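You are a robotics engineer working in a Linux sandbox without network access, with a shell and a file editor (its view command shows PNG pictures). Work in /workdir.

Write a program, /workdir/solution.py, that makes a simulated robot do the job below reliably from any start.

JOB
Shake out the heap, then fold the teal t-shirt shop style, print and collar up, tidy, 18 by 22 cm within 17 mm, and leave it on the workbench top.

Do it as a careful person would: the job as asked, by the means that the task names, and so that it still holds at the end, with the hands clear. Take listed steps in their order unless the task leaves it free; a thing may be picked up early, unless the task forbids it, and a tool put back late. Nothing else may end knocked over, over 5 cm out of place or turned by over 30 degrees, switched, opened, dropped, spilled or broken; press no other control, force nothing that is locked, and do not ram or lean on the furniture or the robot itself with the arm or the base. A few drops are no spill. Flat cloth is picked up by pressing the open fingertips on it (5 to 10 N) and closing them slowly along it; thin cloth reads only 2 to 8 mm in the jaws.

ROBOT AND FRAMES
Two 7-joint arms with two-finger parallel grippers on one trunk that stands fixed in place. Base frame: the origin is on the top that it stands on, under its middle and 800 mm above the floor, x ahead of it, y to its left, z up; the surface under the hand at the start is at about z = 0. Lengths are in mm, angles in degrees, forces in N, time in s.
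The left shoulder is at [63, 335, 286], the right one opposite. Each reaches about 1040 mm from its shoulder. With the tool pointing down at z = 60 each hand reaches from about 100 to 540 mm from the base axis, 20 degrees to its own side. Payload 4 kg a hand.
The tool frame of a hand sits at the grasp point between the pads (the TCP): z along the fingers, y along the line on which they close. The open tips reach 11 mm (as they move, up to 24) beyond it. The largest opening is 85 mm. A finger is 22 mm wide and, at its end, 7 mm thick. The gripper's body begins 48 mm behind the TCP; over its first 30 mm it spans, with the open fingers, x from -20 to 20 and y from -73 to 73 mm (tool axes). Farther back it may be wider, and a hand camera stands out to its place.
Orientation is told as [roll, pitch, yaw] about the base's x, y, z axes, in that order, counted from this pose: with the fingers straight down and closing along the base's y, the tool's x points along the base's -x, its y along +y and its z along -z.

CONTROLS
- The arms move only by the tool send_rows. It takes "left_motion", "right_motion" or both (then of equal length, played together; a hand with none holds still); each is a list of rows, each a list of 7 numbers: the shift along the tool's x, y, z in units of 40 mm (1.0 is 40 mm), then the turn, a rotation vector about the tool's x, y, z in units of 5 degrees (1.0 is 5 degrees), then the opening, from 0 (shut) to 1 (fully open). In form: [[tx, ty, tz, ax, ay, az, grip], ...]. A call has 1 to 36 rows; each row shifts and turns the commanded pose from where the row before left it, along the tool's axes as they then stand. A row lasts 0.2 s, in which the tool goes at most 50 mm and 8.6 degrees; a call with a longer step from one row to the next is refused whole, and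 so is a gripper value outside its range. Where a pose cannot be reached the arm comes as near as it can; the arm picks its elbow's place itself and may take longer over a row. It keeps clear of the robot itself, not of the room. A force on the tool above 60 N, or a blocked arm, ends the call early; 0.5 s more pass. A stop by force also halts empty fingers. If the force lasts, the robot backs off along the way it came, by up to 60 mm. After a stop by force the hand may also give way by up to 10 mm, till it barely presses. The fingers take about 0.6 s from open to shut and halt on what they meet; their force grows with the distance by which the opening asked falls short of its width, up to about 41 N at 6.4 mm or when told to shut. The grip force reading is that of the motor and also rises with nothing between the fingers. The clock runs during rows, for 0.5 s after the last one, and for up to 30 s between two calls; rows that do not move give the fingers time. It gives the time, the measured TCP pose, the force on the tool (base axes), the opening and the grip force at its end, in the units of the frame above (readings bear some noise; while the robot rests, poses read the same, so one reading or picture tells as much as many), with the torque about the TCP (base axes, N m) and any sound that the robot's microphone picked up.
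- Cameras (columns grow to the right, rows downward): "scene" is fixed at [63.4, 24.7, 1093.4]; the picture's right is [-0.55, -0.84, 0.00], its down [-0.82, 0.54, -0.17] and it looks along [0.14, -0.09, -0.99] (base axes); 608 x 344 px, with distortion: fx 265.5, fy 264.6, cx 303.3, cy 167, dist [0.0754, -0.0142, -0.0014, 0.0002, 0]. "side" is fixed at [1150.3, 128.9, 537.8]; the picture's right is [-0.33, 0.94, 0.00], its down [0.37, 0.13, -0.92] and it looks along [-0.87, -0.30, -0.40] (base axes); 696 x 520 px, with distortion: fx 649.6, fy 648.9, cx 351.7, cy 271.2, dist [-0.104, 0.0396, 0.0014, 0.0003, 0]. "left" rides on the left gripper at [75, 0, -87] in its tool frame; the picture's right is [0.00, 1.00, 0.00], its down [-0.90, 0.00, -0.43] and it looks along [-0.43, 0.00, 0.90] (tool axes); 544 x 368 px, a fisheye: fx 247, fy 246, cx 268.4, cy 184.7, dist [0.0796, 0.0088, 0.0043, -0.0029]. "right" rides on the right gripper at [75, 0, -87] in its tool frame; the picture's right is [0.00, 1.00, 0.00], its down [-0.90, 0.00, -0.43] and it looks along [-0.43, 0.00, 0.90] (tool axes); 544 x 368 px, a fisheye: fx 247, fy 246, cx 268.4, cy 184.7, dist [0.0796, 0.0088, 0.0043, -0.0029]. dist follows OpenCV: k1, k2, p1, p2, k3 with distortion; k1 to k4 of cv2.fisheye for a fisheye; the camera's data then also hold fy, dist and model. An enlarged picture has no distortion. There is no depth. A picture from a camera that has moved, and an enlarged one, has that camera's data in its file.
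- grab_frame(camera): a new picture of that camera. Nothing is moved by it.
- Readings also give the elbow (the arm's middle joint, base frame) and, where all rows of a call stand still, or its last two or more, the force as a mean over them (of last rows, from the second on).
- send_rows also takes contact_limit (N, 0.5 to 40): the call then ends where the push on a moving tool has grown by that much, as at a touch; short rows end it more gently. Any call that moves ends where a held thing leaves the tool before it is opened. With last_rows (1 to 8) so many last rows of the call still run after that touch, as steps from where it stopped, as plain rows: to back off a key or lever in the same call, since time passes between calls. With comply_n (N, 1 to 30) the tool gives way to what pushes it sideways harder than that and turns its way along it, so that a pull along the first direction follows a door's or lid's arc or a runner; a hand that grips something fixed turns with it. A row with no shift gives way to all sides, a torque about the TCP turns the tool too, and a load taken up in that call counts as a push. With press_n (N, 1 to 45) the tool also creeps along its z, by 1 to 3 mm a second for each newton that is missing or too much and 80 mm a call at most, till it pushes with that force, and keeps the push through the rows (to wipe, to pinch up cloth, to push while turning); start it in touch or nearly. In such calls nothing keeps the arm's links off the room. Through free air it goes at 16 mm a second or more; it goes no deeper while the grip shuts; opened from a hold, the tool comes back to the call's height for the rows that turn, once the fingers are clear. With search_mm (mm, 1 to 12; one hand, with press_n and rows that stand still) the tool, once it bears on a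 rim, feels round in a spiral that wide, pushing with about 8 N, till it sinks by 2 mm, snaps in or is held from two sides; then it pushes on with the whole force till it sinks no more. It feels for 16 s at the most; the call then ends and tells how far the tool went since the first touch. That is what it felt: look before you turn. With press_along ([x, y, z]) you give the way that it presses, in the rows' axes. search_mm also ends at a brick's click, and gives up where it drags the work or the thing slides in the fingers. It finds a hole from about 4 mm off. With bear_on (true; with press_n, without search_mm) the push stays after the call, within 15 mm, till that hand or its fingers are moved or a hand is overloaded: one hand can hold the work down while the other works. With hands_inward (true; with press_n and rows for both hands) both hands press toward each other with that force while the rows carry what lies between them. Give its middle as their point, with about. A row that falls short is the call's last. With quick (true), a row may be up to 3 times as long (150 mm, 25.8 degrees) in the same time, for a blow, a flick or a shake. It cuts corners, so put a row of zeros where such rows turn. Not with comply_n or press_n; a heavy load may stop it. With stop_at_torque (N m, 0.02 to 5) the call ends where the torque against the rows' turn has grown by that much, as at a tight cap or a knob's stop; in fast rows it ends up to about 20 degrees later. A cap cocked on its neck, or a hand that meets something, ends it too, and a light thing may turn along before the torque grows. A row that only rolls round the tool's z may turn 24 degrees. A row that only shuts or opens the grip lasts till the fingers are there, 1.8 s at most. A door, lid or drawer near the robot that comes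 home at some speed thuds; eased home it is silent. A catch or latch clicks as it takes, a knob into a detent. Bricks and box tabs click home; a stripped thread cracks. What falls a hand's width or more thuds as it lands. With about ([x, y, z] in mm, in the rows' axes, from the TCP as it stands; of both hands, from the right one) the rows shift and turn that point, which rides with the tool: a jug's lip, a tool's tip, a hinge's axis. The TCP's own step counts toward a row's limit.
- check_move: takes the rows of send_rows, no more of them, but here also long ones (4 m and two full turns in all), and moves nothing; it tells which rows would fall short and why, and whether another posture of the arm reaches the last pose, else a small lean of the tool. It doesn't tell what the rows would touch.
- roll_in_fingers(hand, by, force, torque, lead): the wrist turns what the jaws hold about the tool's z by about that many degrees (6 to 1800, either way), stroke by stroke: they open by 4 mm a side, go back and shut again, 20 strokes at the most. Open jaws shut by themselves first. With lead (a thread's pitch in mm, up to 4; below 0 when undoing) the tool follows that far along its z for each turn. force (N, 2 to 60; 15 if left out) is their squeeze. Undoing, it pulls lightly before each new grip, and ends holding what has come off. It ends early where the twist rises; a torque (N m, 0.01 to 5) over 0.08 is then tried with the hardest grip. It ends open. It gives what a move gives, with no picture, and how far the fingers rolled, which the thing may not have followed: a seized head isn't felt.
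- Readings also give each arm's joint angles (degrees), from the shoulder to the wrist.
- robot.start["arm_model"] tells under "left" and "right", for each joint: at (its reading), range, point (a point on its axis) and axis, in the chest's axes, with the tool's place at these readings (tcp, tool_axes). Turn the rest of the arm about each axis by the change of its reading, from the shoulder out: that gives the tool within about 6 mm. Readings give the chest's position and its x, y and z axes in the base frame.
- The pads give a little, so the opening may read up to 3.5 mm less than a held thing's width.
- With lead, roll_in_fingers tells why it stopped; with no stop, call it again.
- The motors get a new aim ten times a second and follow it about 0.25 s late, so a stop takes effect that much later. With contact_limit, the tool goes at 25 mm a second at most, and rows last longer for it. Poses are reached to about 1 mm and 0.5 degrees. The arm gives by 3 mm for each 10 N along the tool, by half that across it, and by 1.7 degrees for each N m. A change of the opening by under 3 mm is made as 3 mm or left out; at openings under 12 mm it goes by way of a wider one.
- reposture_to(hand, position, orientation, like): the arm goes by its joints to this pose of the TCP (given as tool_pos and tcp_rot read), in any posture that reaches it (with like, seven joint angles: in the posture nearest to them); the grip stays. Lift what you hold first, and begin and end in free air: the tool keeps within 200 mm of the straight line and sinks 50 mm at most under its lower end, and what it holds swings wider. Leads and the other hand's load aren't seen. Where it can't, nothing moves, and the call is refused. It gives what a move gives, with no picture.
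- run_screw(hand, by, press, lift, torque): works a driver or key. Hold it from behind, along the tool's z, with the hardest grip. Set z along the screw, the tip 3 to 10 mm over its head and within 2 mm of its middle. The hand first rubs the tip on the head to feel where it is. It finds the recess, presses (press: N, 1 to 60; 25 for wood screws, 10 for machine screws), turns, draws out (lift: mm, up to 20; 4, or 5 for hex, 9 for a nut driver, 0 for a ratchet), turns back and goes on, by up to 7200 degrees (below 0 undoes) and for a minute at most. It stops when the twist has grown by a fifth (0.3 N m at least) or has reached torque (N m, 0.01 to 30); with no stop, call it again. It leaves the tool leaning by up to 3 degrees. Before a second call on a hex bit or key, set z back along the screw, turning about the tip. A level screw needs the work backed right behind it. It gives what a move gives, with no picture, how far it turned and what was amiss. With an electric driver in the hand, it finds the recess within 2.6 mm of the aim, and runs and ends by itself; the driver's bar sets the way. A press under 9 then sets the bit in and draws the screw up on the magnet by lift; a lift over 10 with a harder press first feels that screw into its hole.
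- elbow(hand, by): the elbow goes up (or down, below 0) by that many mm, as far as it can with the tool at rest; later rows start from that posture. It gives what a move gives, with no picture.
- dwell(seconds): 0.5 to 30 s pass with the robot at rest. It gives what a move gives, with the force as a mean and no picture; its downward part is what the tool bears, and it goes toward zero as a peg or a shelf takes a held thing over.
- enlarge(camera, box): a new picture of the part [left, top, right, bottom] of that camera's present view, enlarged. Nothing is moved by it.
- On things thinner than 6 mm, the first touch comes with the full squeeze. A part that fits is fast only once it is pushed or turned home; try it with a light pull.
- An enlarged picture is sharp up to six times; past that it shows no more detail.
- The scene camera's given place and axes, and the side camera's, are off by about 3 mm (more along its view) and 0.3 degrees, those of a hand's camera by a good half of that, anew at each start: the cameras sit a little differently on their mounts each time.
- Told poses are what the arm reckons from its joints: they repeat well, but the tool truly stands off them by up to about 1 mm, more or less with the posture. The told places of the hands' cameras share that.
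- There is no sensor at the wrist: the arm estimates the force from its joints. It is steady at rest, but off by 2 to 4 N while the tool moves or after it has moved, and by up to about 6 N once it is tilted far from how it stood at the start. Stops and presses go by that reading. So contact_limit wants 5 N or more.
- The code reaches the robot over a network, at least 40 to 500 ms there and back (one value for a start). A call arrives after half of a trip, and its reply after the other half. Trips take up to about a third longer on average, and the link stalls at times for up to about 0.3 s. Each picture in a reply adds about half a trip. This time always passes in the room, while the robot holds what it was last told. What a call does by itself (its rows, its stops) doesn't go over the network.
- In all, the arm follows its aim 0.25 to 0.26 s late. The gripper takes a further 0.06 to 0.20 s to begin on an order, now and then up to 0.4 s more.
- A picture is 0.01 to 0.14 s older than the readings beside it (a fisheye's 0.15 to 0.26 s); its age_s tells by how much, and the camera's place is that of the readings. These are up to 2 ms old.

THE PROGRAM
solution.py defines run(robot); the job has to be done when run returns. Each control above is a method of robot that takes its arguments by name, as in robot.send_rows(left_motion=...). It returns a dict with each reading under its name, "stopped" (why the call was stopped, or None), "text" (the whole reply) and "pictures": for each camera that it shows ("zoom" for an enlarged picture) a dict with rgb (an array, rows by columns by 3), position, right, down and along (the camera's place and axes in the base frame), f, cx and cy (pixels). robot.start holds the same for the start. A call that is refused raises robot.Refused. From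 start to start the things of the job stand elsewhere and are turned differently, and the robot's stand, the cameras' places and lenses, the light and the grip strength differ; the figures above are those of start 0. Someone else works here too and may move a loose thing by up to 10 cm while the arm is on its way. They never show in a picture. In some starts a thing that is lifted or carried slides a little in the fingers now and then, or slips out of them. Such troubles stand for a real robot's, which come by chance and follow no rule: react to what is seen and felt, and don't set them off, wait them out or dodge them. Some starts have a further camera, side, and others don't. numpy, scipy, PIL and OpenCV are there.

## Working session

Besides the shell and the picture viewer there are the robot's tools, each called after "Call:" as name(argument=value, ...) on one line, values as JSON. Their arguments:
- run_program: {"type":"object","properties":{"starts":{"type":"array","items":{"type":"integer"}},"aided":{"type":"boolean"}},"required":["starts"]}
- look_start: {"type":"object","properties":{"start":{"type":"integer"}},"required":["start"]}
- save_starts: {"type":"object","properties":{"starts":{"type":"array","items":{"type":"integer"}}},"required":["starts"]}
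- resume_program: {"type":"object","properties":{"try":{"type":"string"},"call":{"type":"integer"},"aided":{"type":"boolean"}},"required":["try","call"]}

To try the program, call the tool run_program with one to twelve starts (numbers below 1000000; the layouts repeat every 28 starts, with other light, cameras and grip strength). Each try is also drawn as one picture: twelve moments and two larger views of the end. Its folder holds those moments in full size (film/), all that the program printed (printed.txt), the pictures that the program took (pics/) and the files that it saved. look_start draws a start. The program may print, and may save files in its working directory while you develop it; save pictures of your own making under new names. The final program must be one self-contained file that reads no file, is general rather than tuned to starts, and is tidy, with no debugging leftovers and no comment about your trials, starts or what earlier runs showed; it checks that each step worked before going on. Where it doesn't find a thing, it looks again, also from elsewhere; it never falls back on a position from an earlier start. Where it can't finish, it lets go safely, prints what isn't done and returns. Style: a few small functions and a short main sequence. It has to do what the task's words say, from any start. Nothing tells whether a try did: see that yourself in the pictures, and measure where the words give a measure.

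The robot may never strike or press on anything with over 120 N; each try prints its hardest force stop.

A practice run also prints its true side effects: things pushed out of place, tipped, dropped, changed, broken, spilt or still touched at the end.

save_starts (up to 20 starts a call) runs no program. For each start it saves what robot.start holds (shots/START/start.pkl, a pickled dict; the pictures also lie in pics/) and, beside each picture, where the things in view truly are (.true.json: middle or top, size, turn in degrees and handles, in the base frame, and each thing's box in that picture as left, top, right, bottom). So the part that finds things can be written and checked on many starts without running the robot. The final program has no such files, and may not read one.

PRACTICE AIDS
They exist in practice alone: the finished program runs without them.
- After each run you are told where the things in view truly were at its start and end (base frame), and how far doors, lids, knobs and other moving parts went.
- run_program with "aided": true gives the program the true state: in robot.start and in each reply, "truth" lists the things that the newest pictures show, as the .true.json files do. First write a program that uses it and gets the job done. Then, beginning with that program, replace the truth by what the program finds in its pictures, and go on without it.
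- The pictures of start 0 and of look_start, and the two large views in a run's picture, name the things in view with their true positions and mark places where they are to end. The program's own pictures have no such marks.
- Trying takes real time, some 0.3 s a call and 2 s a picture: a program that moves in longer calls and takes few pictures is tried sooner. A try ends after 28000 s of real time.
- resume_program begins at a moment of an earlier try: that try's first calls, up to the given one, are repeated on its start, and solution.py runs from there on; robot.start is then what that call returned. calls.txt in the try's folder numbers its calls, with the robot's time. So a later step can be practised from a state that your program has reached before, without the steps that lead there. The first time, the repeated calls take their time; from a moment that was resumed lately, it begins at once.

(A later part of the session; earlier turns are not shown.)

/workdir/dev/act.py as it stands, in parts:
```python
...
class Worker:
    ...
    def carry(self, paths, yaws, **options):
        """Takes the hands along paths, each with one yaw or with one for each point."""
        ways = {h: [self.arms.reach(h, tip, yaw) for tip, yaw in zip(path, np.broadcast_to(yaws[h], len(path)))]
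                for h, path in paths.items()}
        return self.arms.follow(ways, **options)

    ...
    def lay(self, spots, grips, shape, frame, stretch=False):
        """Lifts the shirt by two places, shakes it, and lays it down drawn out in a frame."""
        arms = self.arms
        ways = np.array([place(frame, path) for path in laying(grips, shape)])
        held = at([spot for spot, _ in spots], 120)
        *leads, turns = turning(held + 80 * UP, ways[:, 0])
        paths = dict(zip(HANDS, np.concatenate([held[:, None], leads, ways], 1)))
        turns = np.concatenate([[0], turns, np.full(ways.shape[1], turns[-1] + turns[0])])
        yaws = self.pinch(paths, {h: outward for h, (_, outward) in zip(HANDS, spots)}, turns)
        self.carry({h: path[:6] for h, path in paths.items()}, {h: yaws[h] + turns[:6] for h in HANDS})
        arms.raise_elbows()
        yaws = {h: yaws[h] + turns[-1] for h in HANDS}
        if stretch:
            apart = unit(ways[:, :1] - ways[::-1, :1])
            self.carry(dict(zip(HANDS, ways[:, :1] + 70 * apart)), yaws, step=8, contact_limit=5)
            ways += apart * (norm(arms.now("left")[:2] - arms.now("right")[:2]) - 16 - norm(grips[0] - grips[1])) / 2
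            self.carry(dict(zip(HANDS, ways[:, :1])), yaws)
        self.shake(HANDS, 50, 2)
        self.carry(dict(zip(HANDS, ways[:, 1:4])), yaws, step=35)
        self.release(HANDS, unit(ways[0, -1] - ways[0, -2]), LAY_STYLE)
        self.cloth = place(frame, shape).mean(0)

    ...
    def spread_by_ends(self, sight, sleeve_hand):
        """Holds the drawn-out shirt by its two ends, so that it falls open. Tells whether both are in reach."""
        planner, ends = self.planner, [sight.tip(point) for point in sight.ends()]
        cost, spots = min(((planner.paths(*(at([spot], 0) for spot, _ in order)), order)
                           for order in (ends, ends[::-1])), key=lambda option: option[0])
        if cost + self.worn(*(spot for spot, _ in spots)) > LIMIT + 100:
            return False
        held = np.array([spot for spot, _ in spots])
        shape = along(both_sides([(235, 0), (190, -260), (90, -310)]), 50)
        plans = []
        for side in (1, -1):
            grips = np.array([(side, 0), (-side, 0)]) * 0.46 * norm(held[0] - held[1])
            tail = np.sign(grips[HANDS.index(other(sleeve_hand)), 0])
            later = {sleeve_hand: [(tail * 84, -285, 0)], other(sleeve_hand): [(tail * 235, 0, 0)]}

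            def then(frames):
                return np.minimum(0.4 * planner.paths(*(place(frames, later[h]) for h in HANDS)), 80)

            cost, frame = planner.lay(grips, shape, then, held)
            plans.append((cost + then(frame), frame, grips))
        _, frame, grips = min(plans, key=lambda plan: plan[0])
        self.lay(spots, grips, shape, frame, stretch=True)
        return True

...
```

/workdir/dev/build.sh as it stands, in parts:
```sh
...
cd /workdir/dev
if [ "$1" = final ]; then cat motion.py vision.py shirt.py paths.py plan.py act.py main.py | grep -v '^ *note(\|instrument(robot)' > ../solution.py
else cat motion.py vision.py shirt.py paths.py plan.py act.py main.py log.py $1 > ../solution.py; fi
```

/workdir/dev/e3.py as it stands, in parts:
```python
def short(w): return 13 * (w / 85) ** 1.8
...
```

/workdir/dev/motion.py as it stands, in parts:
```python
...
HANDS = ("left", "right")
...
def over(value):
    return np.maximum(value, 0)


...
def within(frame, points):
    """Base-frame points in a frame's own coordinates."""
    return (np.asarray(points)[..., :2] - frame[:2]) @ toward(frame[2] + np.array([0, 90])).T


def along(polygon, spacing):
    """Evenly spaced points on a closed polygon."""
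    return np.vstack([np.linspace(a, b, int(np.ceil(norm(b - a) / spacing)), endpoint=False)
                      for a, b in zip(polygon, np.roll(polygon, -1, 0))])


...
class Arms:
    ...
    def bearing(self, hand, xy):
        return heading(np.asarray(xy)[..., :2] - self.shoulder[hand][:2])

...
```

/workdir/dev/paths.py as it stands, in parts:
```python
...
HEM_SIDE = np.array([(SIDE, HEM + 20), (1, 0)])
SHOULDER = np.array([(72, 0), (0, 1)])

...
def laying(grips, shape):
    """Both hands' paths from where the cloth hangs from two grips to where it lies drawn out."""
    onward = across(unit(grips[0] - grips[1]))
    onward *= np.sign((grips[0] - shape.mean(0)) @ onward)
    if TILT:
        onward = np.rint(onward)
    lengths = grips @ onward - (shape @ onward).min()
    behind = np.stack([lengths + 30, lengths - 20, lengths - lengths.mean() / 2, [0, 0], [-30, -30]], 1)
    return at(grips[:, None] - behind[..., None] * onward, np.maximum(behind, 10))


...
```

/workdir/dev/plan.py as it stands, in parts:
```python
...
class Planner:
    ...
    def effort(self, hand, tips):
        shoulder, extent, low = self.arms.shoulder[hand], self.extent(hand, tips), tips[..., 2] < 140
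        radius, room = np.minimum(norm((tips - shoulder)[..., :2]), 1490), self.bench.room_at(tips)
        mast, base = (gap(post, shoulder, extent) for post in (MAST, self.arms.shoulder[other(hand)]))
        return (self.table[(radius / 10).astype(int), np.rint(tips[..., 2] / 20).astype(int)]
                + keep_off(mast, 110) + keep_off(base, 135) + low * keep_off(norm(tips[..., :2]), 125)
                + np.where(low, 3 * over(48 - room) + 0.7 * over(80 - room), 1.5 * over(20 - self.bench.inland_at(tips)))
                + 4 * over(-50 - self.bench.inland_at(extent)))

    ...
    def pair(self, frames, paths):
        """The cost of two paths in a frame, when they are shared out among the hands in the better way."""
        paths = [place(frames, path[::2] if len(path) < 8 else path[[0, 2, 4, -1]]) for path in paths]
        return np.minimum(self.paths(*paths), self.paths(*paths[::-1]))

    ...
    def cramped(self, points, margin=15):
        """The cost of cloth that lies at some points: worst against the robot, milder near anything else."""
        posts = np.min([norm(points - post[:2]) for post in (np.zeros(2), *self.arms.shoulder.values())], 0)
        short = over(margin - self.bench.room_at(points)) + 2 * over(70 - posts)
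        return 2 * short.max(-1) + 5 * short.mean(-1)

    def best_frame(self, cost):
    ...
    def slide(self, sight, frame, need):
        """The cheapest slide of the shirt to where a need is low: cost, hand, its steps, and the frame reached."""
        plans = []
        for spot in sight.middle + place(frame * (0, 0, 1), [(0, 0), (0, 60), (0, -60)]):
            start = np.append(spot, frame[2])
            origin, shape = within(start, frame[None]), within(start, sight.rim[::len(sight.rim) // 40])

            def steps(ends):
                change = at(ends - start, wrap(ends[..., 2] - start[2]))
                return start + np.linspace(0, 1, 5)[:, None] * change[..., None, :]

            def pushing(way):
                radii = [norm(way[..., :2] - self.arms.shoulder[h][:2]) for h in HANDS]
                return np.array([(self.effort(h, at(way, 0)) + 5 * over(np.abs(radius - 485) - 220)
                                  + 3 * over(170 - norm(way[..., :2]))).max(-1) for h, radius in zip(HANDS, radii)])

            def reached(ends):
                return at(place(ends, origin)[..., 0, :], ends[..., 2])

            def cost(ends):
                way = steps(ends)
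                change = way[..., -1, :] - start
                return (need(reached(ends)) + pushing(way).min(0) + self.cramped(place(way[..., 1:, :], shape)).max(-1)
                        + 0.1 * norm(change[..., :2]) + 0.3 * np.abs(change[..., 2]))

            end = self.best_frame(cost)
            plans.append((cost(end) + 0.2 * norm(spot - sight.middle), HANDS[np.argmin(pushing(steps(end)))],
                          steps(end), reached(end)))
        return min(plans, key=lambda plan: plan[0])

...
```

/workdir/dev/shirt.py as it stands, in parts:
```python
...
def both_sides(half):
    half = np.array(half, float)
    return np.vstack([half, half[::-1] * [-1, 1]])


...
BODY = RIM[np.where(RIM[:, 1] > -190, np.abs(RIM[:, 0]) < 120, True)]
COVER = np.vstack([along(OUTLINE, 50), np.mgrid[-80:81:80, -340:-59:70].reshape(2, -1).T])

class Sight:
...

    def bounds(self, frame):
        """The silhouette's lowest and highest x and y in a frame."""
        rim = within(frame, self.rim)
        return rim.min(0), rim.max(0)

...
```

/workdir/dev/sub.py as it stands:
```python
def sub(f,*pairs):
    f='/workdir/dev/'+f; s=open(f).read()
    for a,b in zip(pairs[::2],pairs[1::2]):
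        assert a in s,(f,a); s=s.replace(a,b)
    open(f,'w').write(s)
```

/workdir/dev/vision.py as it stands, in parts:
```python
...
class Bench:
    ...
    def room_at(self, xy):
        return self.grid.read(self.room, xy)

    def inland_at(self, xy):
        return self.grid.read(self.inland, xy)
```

View /workdir/v/a.png

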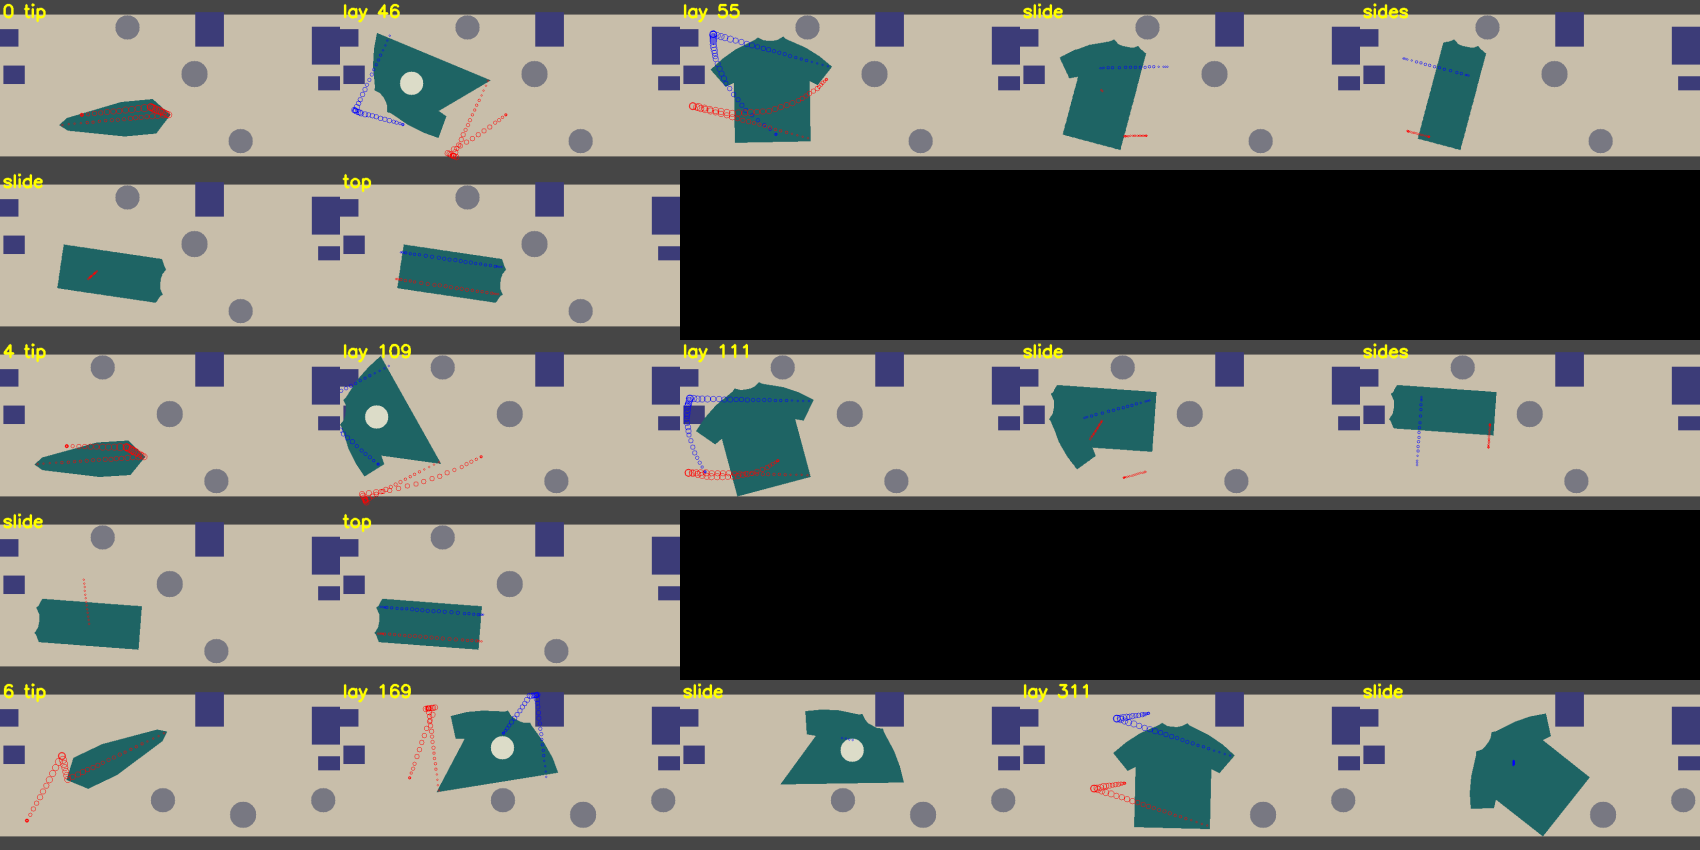

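```bash
cd /workdir; python3 - <<'EOF'
import sys; sys.path.insert(0,'dev')
from sub import sub
sub('paths.py','SHOULDER = np.array([(72, 0), (0, 1)])','SHOULDER = np.array([(80, -4), (0.42, 0.91)])',
'''    behind = np.stack([lengths + 30, lengths - 20, lengths - lengths.mean() / 2, [0, 0], [-30, -30]], 1)
''','''    behind = lengths[:, None] - np.array([-30, 20, *(lengths.mean() * np.array([0.28, 0.52, 0.76]))])
    behind = np.hstack([behind, [[0, -30]] * 2])
''')
sub('shirt.py','np.mgrid[-80:81:80, -340:-59:70]','np.mgrid[-90:91:60, -360:-59:60]',
'''    def bounds(self, frame):''','''    def cover(self):
        """Points spread over the silhouette and along its rim."""
        return np.vstack([self.rim[::len(self.rim) // 40], self.grid.xy[::30, ::30][self.mask[::30, ::30]]])

    def bounds(self, frame):''')
sub('plan.py','''        short = over(margin - self.bench.room_at(points)) + 2 * over(70 - posts)
        return 2 * short.max(-1) + 5 * short.mean(-1)
''','''        short = over(margin - self.bench.room_at(points))
        return 2 * short.max(-1) + 5 * short.mean(-1) + 10 * over(72 - posts.min(-1))
''','within(start, sight.rim[::len(sight.rim) // 40])','within(start, sight.cover())',
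'''                + 4 * over(-50 - self.bench.inland_at(extent)))''','''                + 4 * over(-50 - self.bench.inland_at(extent)) + 8 * over(np.abs(self.arms.bearing(hand, tips)) - 135))''',
'path[::2] if len(path) < 8 else path[[0, 2, 4, -1]]','path[[0, 2, 4, -1]]')
sub('act.py','self.carry(dict(zip(HANDS, ways[:, 1:4])), yaws, step=35)','self.carry(dict(zip(HANDS, ways[:, 1:-1])), yaws, step=35)',
'''        shape = along(both_sides([(235, 0), (190, -260), (90, -310)]), 50)
''','''        shape = np.vstack([along(both_sides([(235, 0), (190, -260), (90, -310)]), 50),
                           np.mgrid[-150:151:75, -225:-74:75].reshape(2, -1).T])
''')
EOF
cat > dev/x4.py <<'EOF'
def variant(robot):
    global TILT
    TILT = int(os.environ.get('TILT', 0))
EOF
dev/build.sh x4.py; rm -f v/a.png; TILT=1 V=1 python3 dev/mock.py 0 4 6 9 2>&1 | grep -v 'body\|area\|rect' | cut -c1-200
```

```text
  0 tip [];  lay 46 [];  lay 41 [];  sides [];  slide [];  top [];size [182. 219.] fill 0.99

0: sim 188 cpu 30
NOTE #46 t=70.0 option [[-145.0, -406.0], [-233.0, -115.0]] lay 24 reach 41
NOTE #46 t=70.0 option [[-233.0, -115.0], [-145.0, -406.0]] lay 125 reach 8
NOTE #46 t=70.0 lay [[-145.0, -406.0], [-233.0, -115.0]] cost 41 reach 41 goal [ 184. -412.  124.]
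NOTE #62 t=102.1 fold cost 21 from [[232.0, -114.0], [140.0, -400.0]] to [[-43.0, -114.0], [49.0, -400.0]]
NOTE #76 t=124.2 fold cost 76 from [[-233.0, -113.0], [-140.0, -393.0]] to [[46.0, -113.0], [-47.0, -393.0]]
NOTE #90 t=146.7 slide need 1239 -> 46 total 1239 -> 65 right [ 63. -34. -37.] to [ 213. -323.   87.]
NOTE #102 t=164.4 fold cost 51 from [[74.0, -18.0], [-73.0, -18.0]] to [[74.0, -414.0], [-73.0, -414.0]]

  4 tip ['r strain 0 j7 173 z 266'];  lay 107 [];  lay 147 ['r strain 18 j7 -5 z 510'];  slide [];  sides [];  slide [];  top [];size [180. 219.] fill 1.00

4: sim 205 cpu 33
NOTE #46 t=69.8 option [[-144.0, -406.0], [-231.0, -115.0]] lay 133 reach 31
NOTE #46 t=69.8 option [[-231.0, -115.0], [-144.0, -406.0]] lay 127 reach 45
NOTE #46 t=69.8 lay [[-144.0, -406.0], [-231.0, -115.0]] cost 147 reach 31 goal [ 128. -320.  102.]
NOTE #62 t=102.3 fold cost 20 from [[234.0, -114.0], [140.0, -397.0]] to [[-45.0, -114.0], [49.0, -397.0]]
NOTE #76 t=124.6 slide need 130 -> 23 total 190 -> 82 right [-21. 232. -60.] to [210.  92.  42.]
NOTE #88 t=143.5 fold cost 21 from [[-232.0, -116.0], [-139.0, -397.0]] to [[44.0, -116.0], [-49.0, -397.0]]
NOTE #102 t=165.6 slide need 123 -> 30 total 123 -> 36 left [ -3. -53.   3.] to [202.  30.  45.]
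NOTE #114 t=182.1 fold cost 29 from [[76.0, -18.0], [-74.0, -19.0]] to [[76.0, -414.0], [-74.0, -413.0]]

  6 tip [];  lay 188 [];  slide [];  slide [];  lay 364 ['r strain 70 j7 -63 z 511'];  slide [];  sides [];  slide [];  slide [];  top [];size [178. 221.] fill 0.99

6: sim 272 cpu 55
NOTE #45 t=71.0 option [[143.0, -406.0], [233.0, -114.0]] lay 366 reach 482
NOTE #45 t=71.0 option [[233.0, -114.0], [143.0, -406.0]] lay 449 reach 48
NOTE #45 t=71.0 slide need 482 -> 136 total 482 -> 158 left [ 12. -66.   1.] to [374. 485. -46.]
NOTE #57 t=87.7 option [[145.0, -407.0], [233.0, -115.0]] lay 366 reach 166
NOTE #57 t=87.7 option [[233.0, -115.0], [145.0, -407.0]] lay 471 reach 101
NOTE #57 t=87.7 slide need 166 -> 35 total 166 -> 116 left [ 63. 284. -36.] to [474. 720. -82.]
NOTE #69 t=107.2 option [[144.0, -406.0], [232.0, -115.0]] lay 365 reach 35
NOTE #69 t=107.2 option [[232.0, -115.0], [144.0, -406.0]] lay 449 reach 4115
NOTE #69 t=107.2 lay [[144.0, -406.0], [232.0, -115.0]] cost 364 reach 35 goal [ 396.  304. -136.]
NOTE #85 t=137.1 fold cost 108 from [[233.0, -114.0], [139.0, -395.0]] to [[-44.0, -114.0], [50.0, -395.0]]
NOTE #99 t=159.4 slide need 537 -> 23 total 597 -> 149 left [ -59.  133. -173.] to [ 98. 779.  50.]
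NOTE #112 t=184.6 fold cost 26 from [[-232.0, -112.0], [-140.0, -394.0]] to [[47.0, -112.0], [-45.0, -394.0]]
NOTE #126 t=206.9 slide need 2276 -> 131 total 2276 -> 397 left [  13. -688.  -24.] to [203. 165.  26.]
NOTE #139 t=232.1 slide need 134 -> 59 total 134 -> 64 left [-21.  30.   6.] to [163. 186.  31.]
NOTE #151 t=248.4 fold cost 93 from [[74.0, -18.0], [-73.0, -17.0]] to [[74.0, -414.0], [-73.0, -415.0]]

  9 tip [];  lay 191 [];  9 tip [];  lay 201 [];  lay 225 [];  sides [];  slide [];  slide [];  top [];size [179. 221.] fill 0.99

9: sim 272 cpu 42
NOTE #46 t=71.4 option [[143.0, -407.0], [232.0, -115.0]] lay 365 reach 93
NOTE #46 t=71.4 option [[232.0, -115.0], [143.0, -407.0]] lay 392 reach 39
NOTE #46 t=71.4 lay [[143.0, -407.0], [232.0, -115.0]] cost 397 reach 93 goal [ 208. -300. -183.]
NOTE #80 t=133.4 option [[143.0, -407.0], [232.0, -115.0]] lay 594 reach 93
NOTE #80 t=133.4 option [[232.0, -115.0], [143.0, -407.0]] lay 220 reach 39
NOTE #80 t=133.4 lay [[232.0, -115.0], [143.0, -407.0]] cost 225 reach 39 goal [ 96. 696.  34.]
NOTE #96 t=164.9 fold cost 59 from [[233.0, -116.0], [140.0, -399.0]] to [[-44.0, -116.0], [49.0, -399.0]]
NOTE #110 t=187.2 fold cost 89 from [[-234.0, -117.0], [-139.0, -399.0]] to [[50.0, -117.0], [-44.0, -399.0]]
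NOTE #124 t=209.5 slide need 1506 -> 428 total 1506 -> 473 left [ 182. -136.  -31.] to [357. 588.   3.]
NOTE #136 t=228.2 slide need 446 -> 69 total 446 -> 312 left [-115. -367.   27.] to [148. 193.  30.]
NOTE #148 t=248.9 fold cost 70 from [[75.0, -18.0], [-76.0, -16.0]] to [[75.0, -414.0], [-76.0, -416.0]]
```

View /workdir/v/a.png

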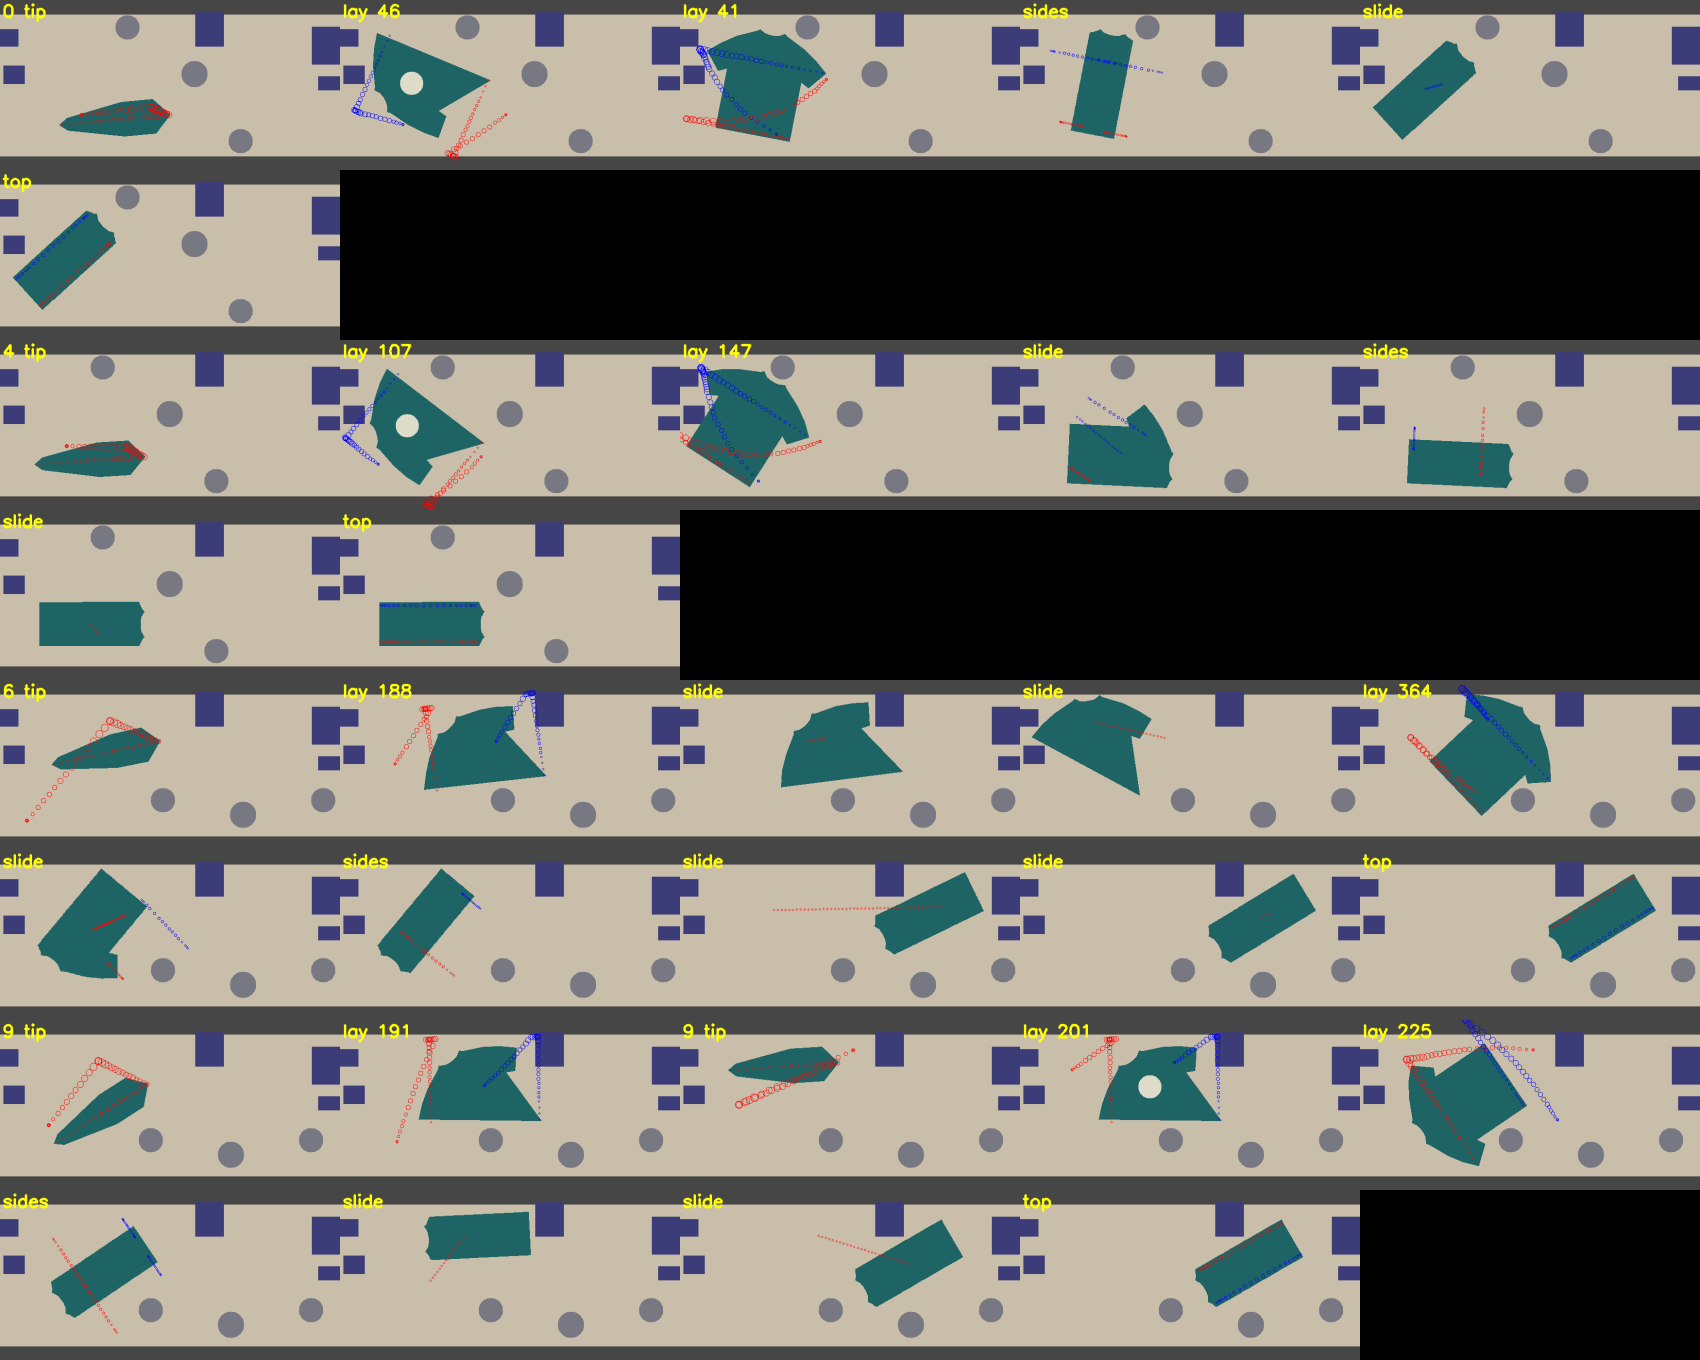

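```bash
cd /workdir && ls dev && wc -l dev/*.py && cat dev/build.sh
```

```text
act.py
base.py
build.sh
close.py
e1.py
e2.py
e3.py
ids.txt
last.py
log.py
m0.py
m1.py
main.py
mock.py
mont.py
motion.py
motion_old.py
old
old8
paths.py
plan.py
shirt.py
short.py
sights.py
sub.py
t1.py
t10.py
t11.py
t12.py
t13.py
t2.py
t3.py
t4.py
t5.py
t6.py
t7.py
t8.py
t9.py
tools.py
vision.py
x0.py
x1.py
x2.py
x3.py
x4.py
   276 dev/act.py
    63 dev/base.py
    14 dev/close.py
    15 dev/e1.py
    47 dev/e2.py
    85 dev/e3.py
    12 dev/last.py
    63 dev/log.py
    15 dev/m0.py
    11 dev/m1.py
    94 dev/main.py
   109 dev/mock.py
    13 dev/mont.py
   244 dev/motion.py
   156 dev/motion_old.py
    66 dev/paths.py
   201 dev/plan.py
   117 dev/shirt.py
    16 dev/short.py
    26 dev/sights.py
     5 dev/sub.py
    22 dev/t1.py
     9 dev/t10.py
    27 dev/t11.py
    12 dev/t12.py
    19 dev/t13.py
    18 dev/t2.py
    23 dev/t3.py
    18 dev/t4.py
    24 dev/t5.py
    22 dev/t6.py
    28 dev/t7.py
    27 dev/t8.py
    23 dev/t9.py
    13 dev/tools.py
   152 dev/vision.py
     1 dev/x0.py
    17 dev/x1.py
    78 dev/x2.py
    10 dev/x3.py
     3 dev/x4.py
  2194 total
#!/bin/sh
cd /workdir/dev
if [ "$1" = final ]; then cat motion.py vision.py shirt.py paths.py plan.py act.py main.py | grep -v '^ *note(\|instrument(robot)' > ../solution.py
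else cat motion.py vision.py shirt.py paths.py plan.py act.py main.py log.py $1 > ../solution.py; fi
```

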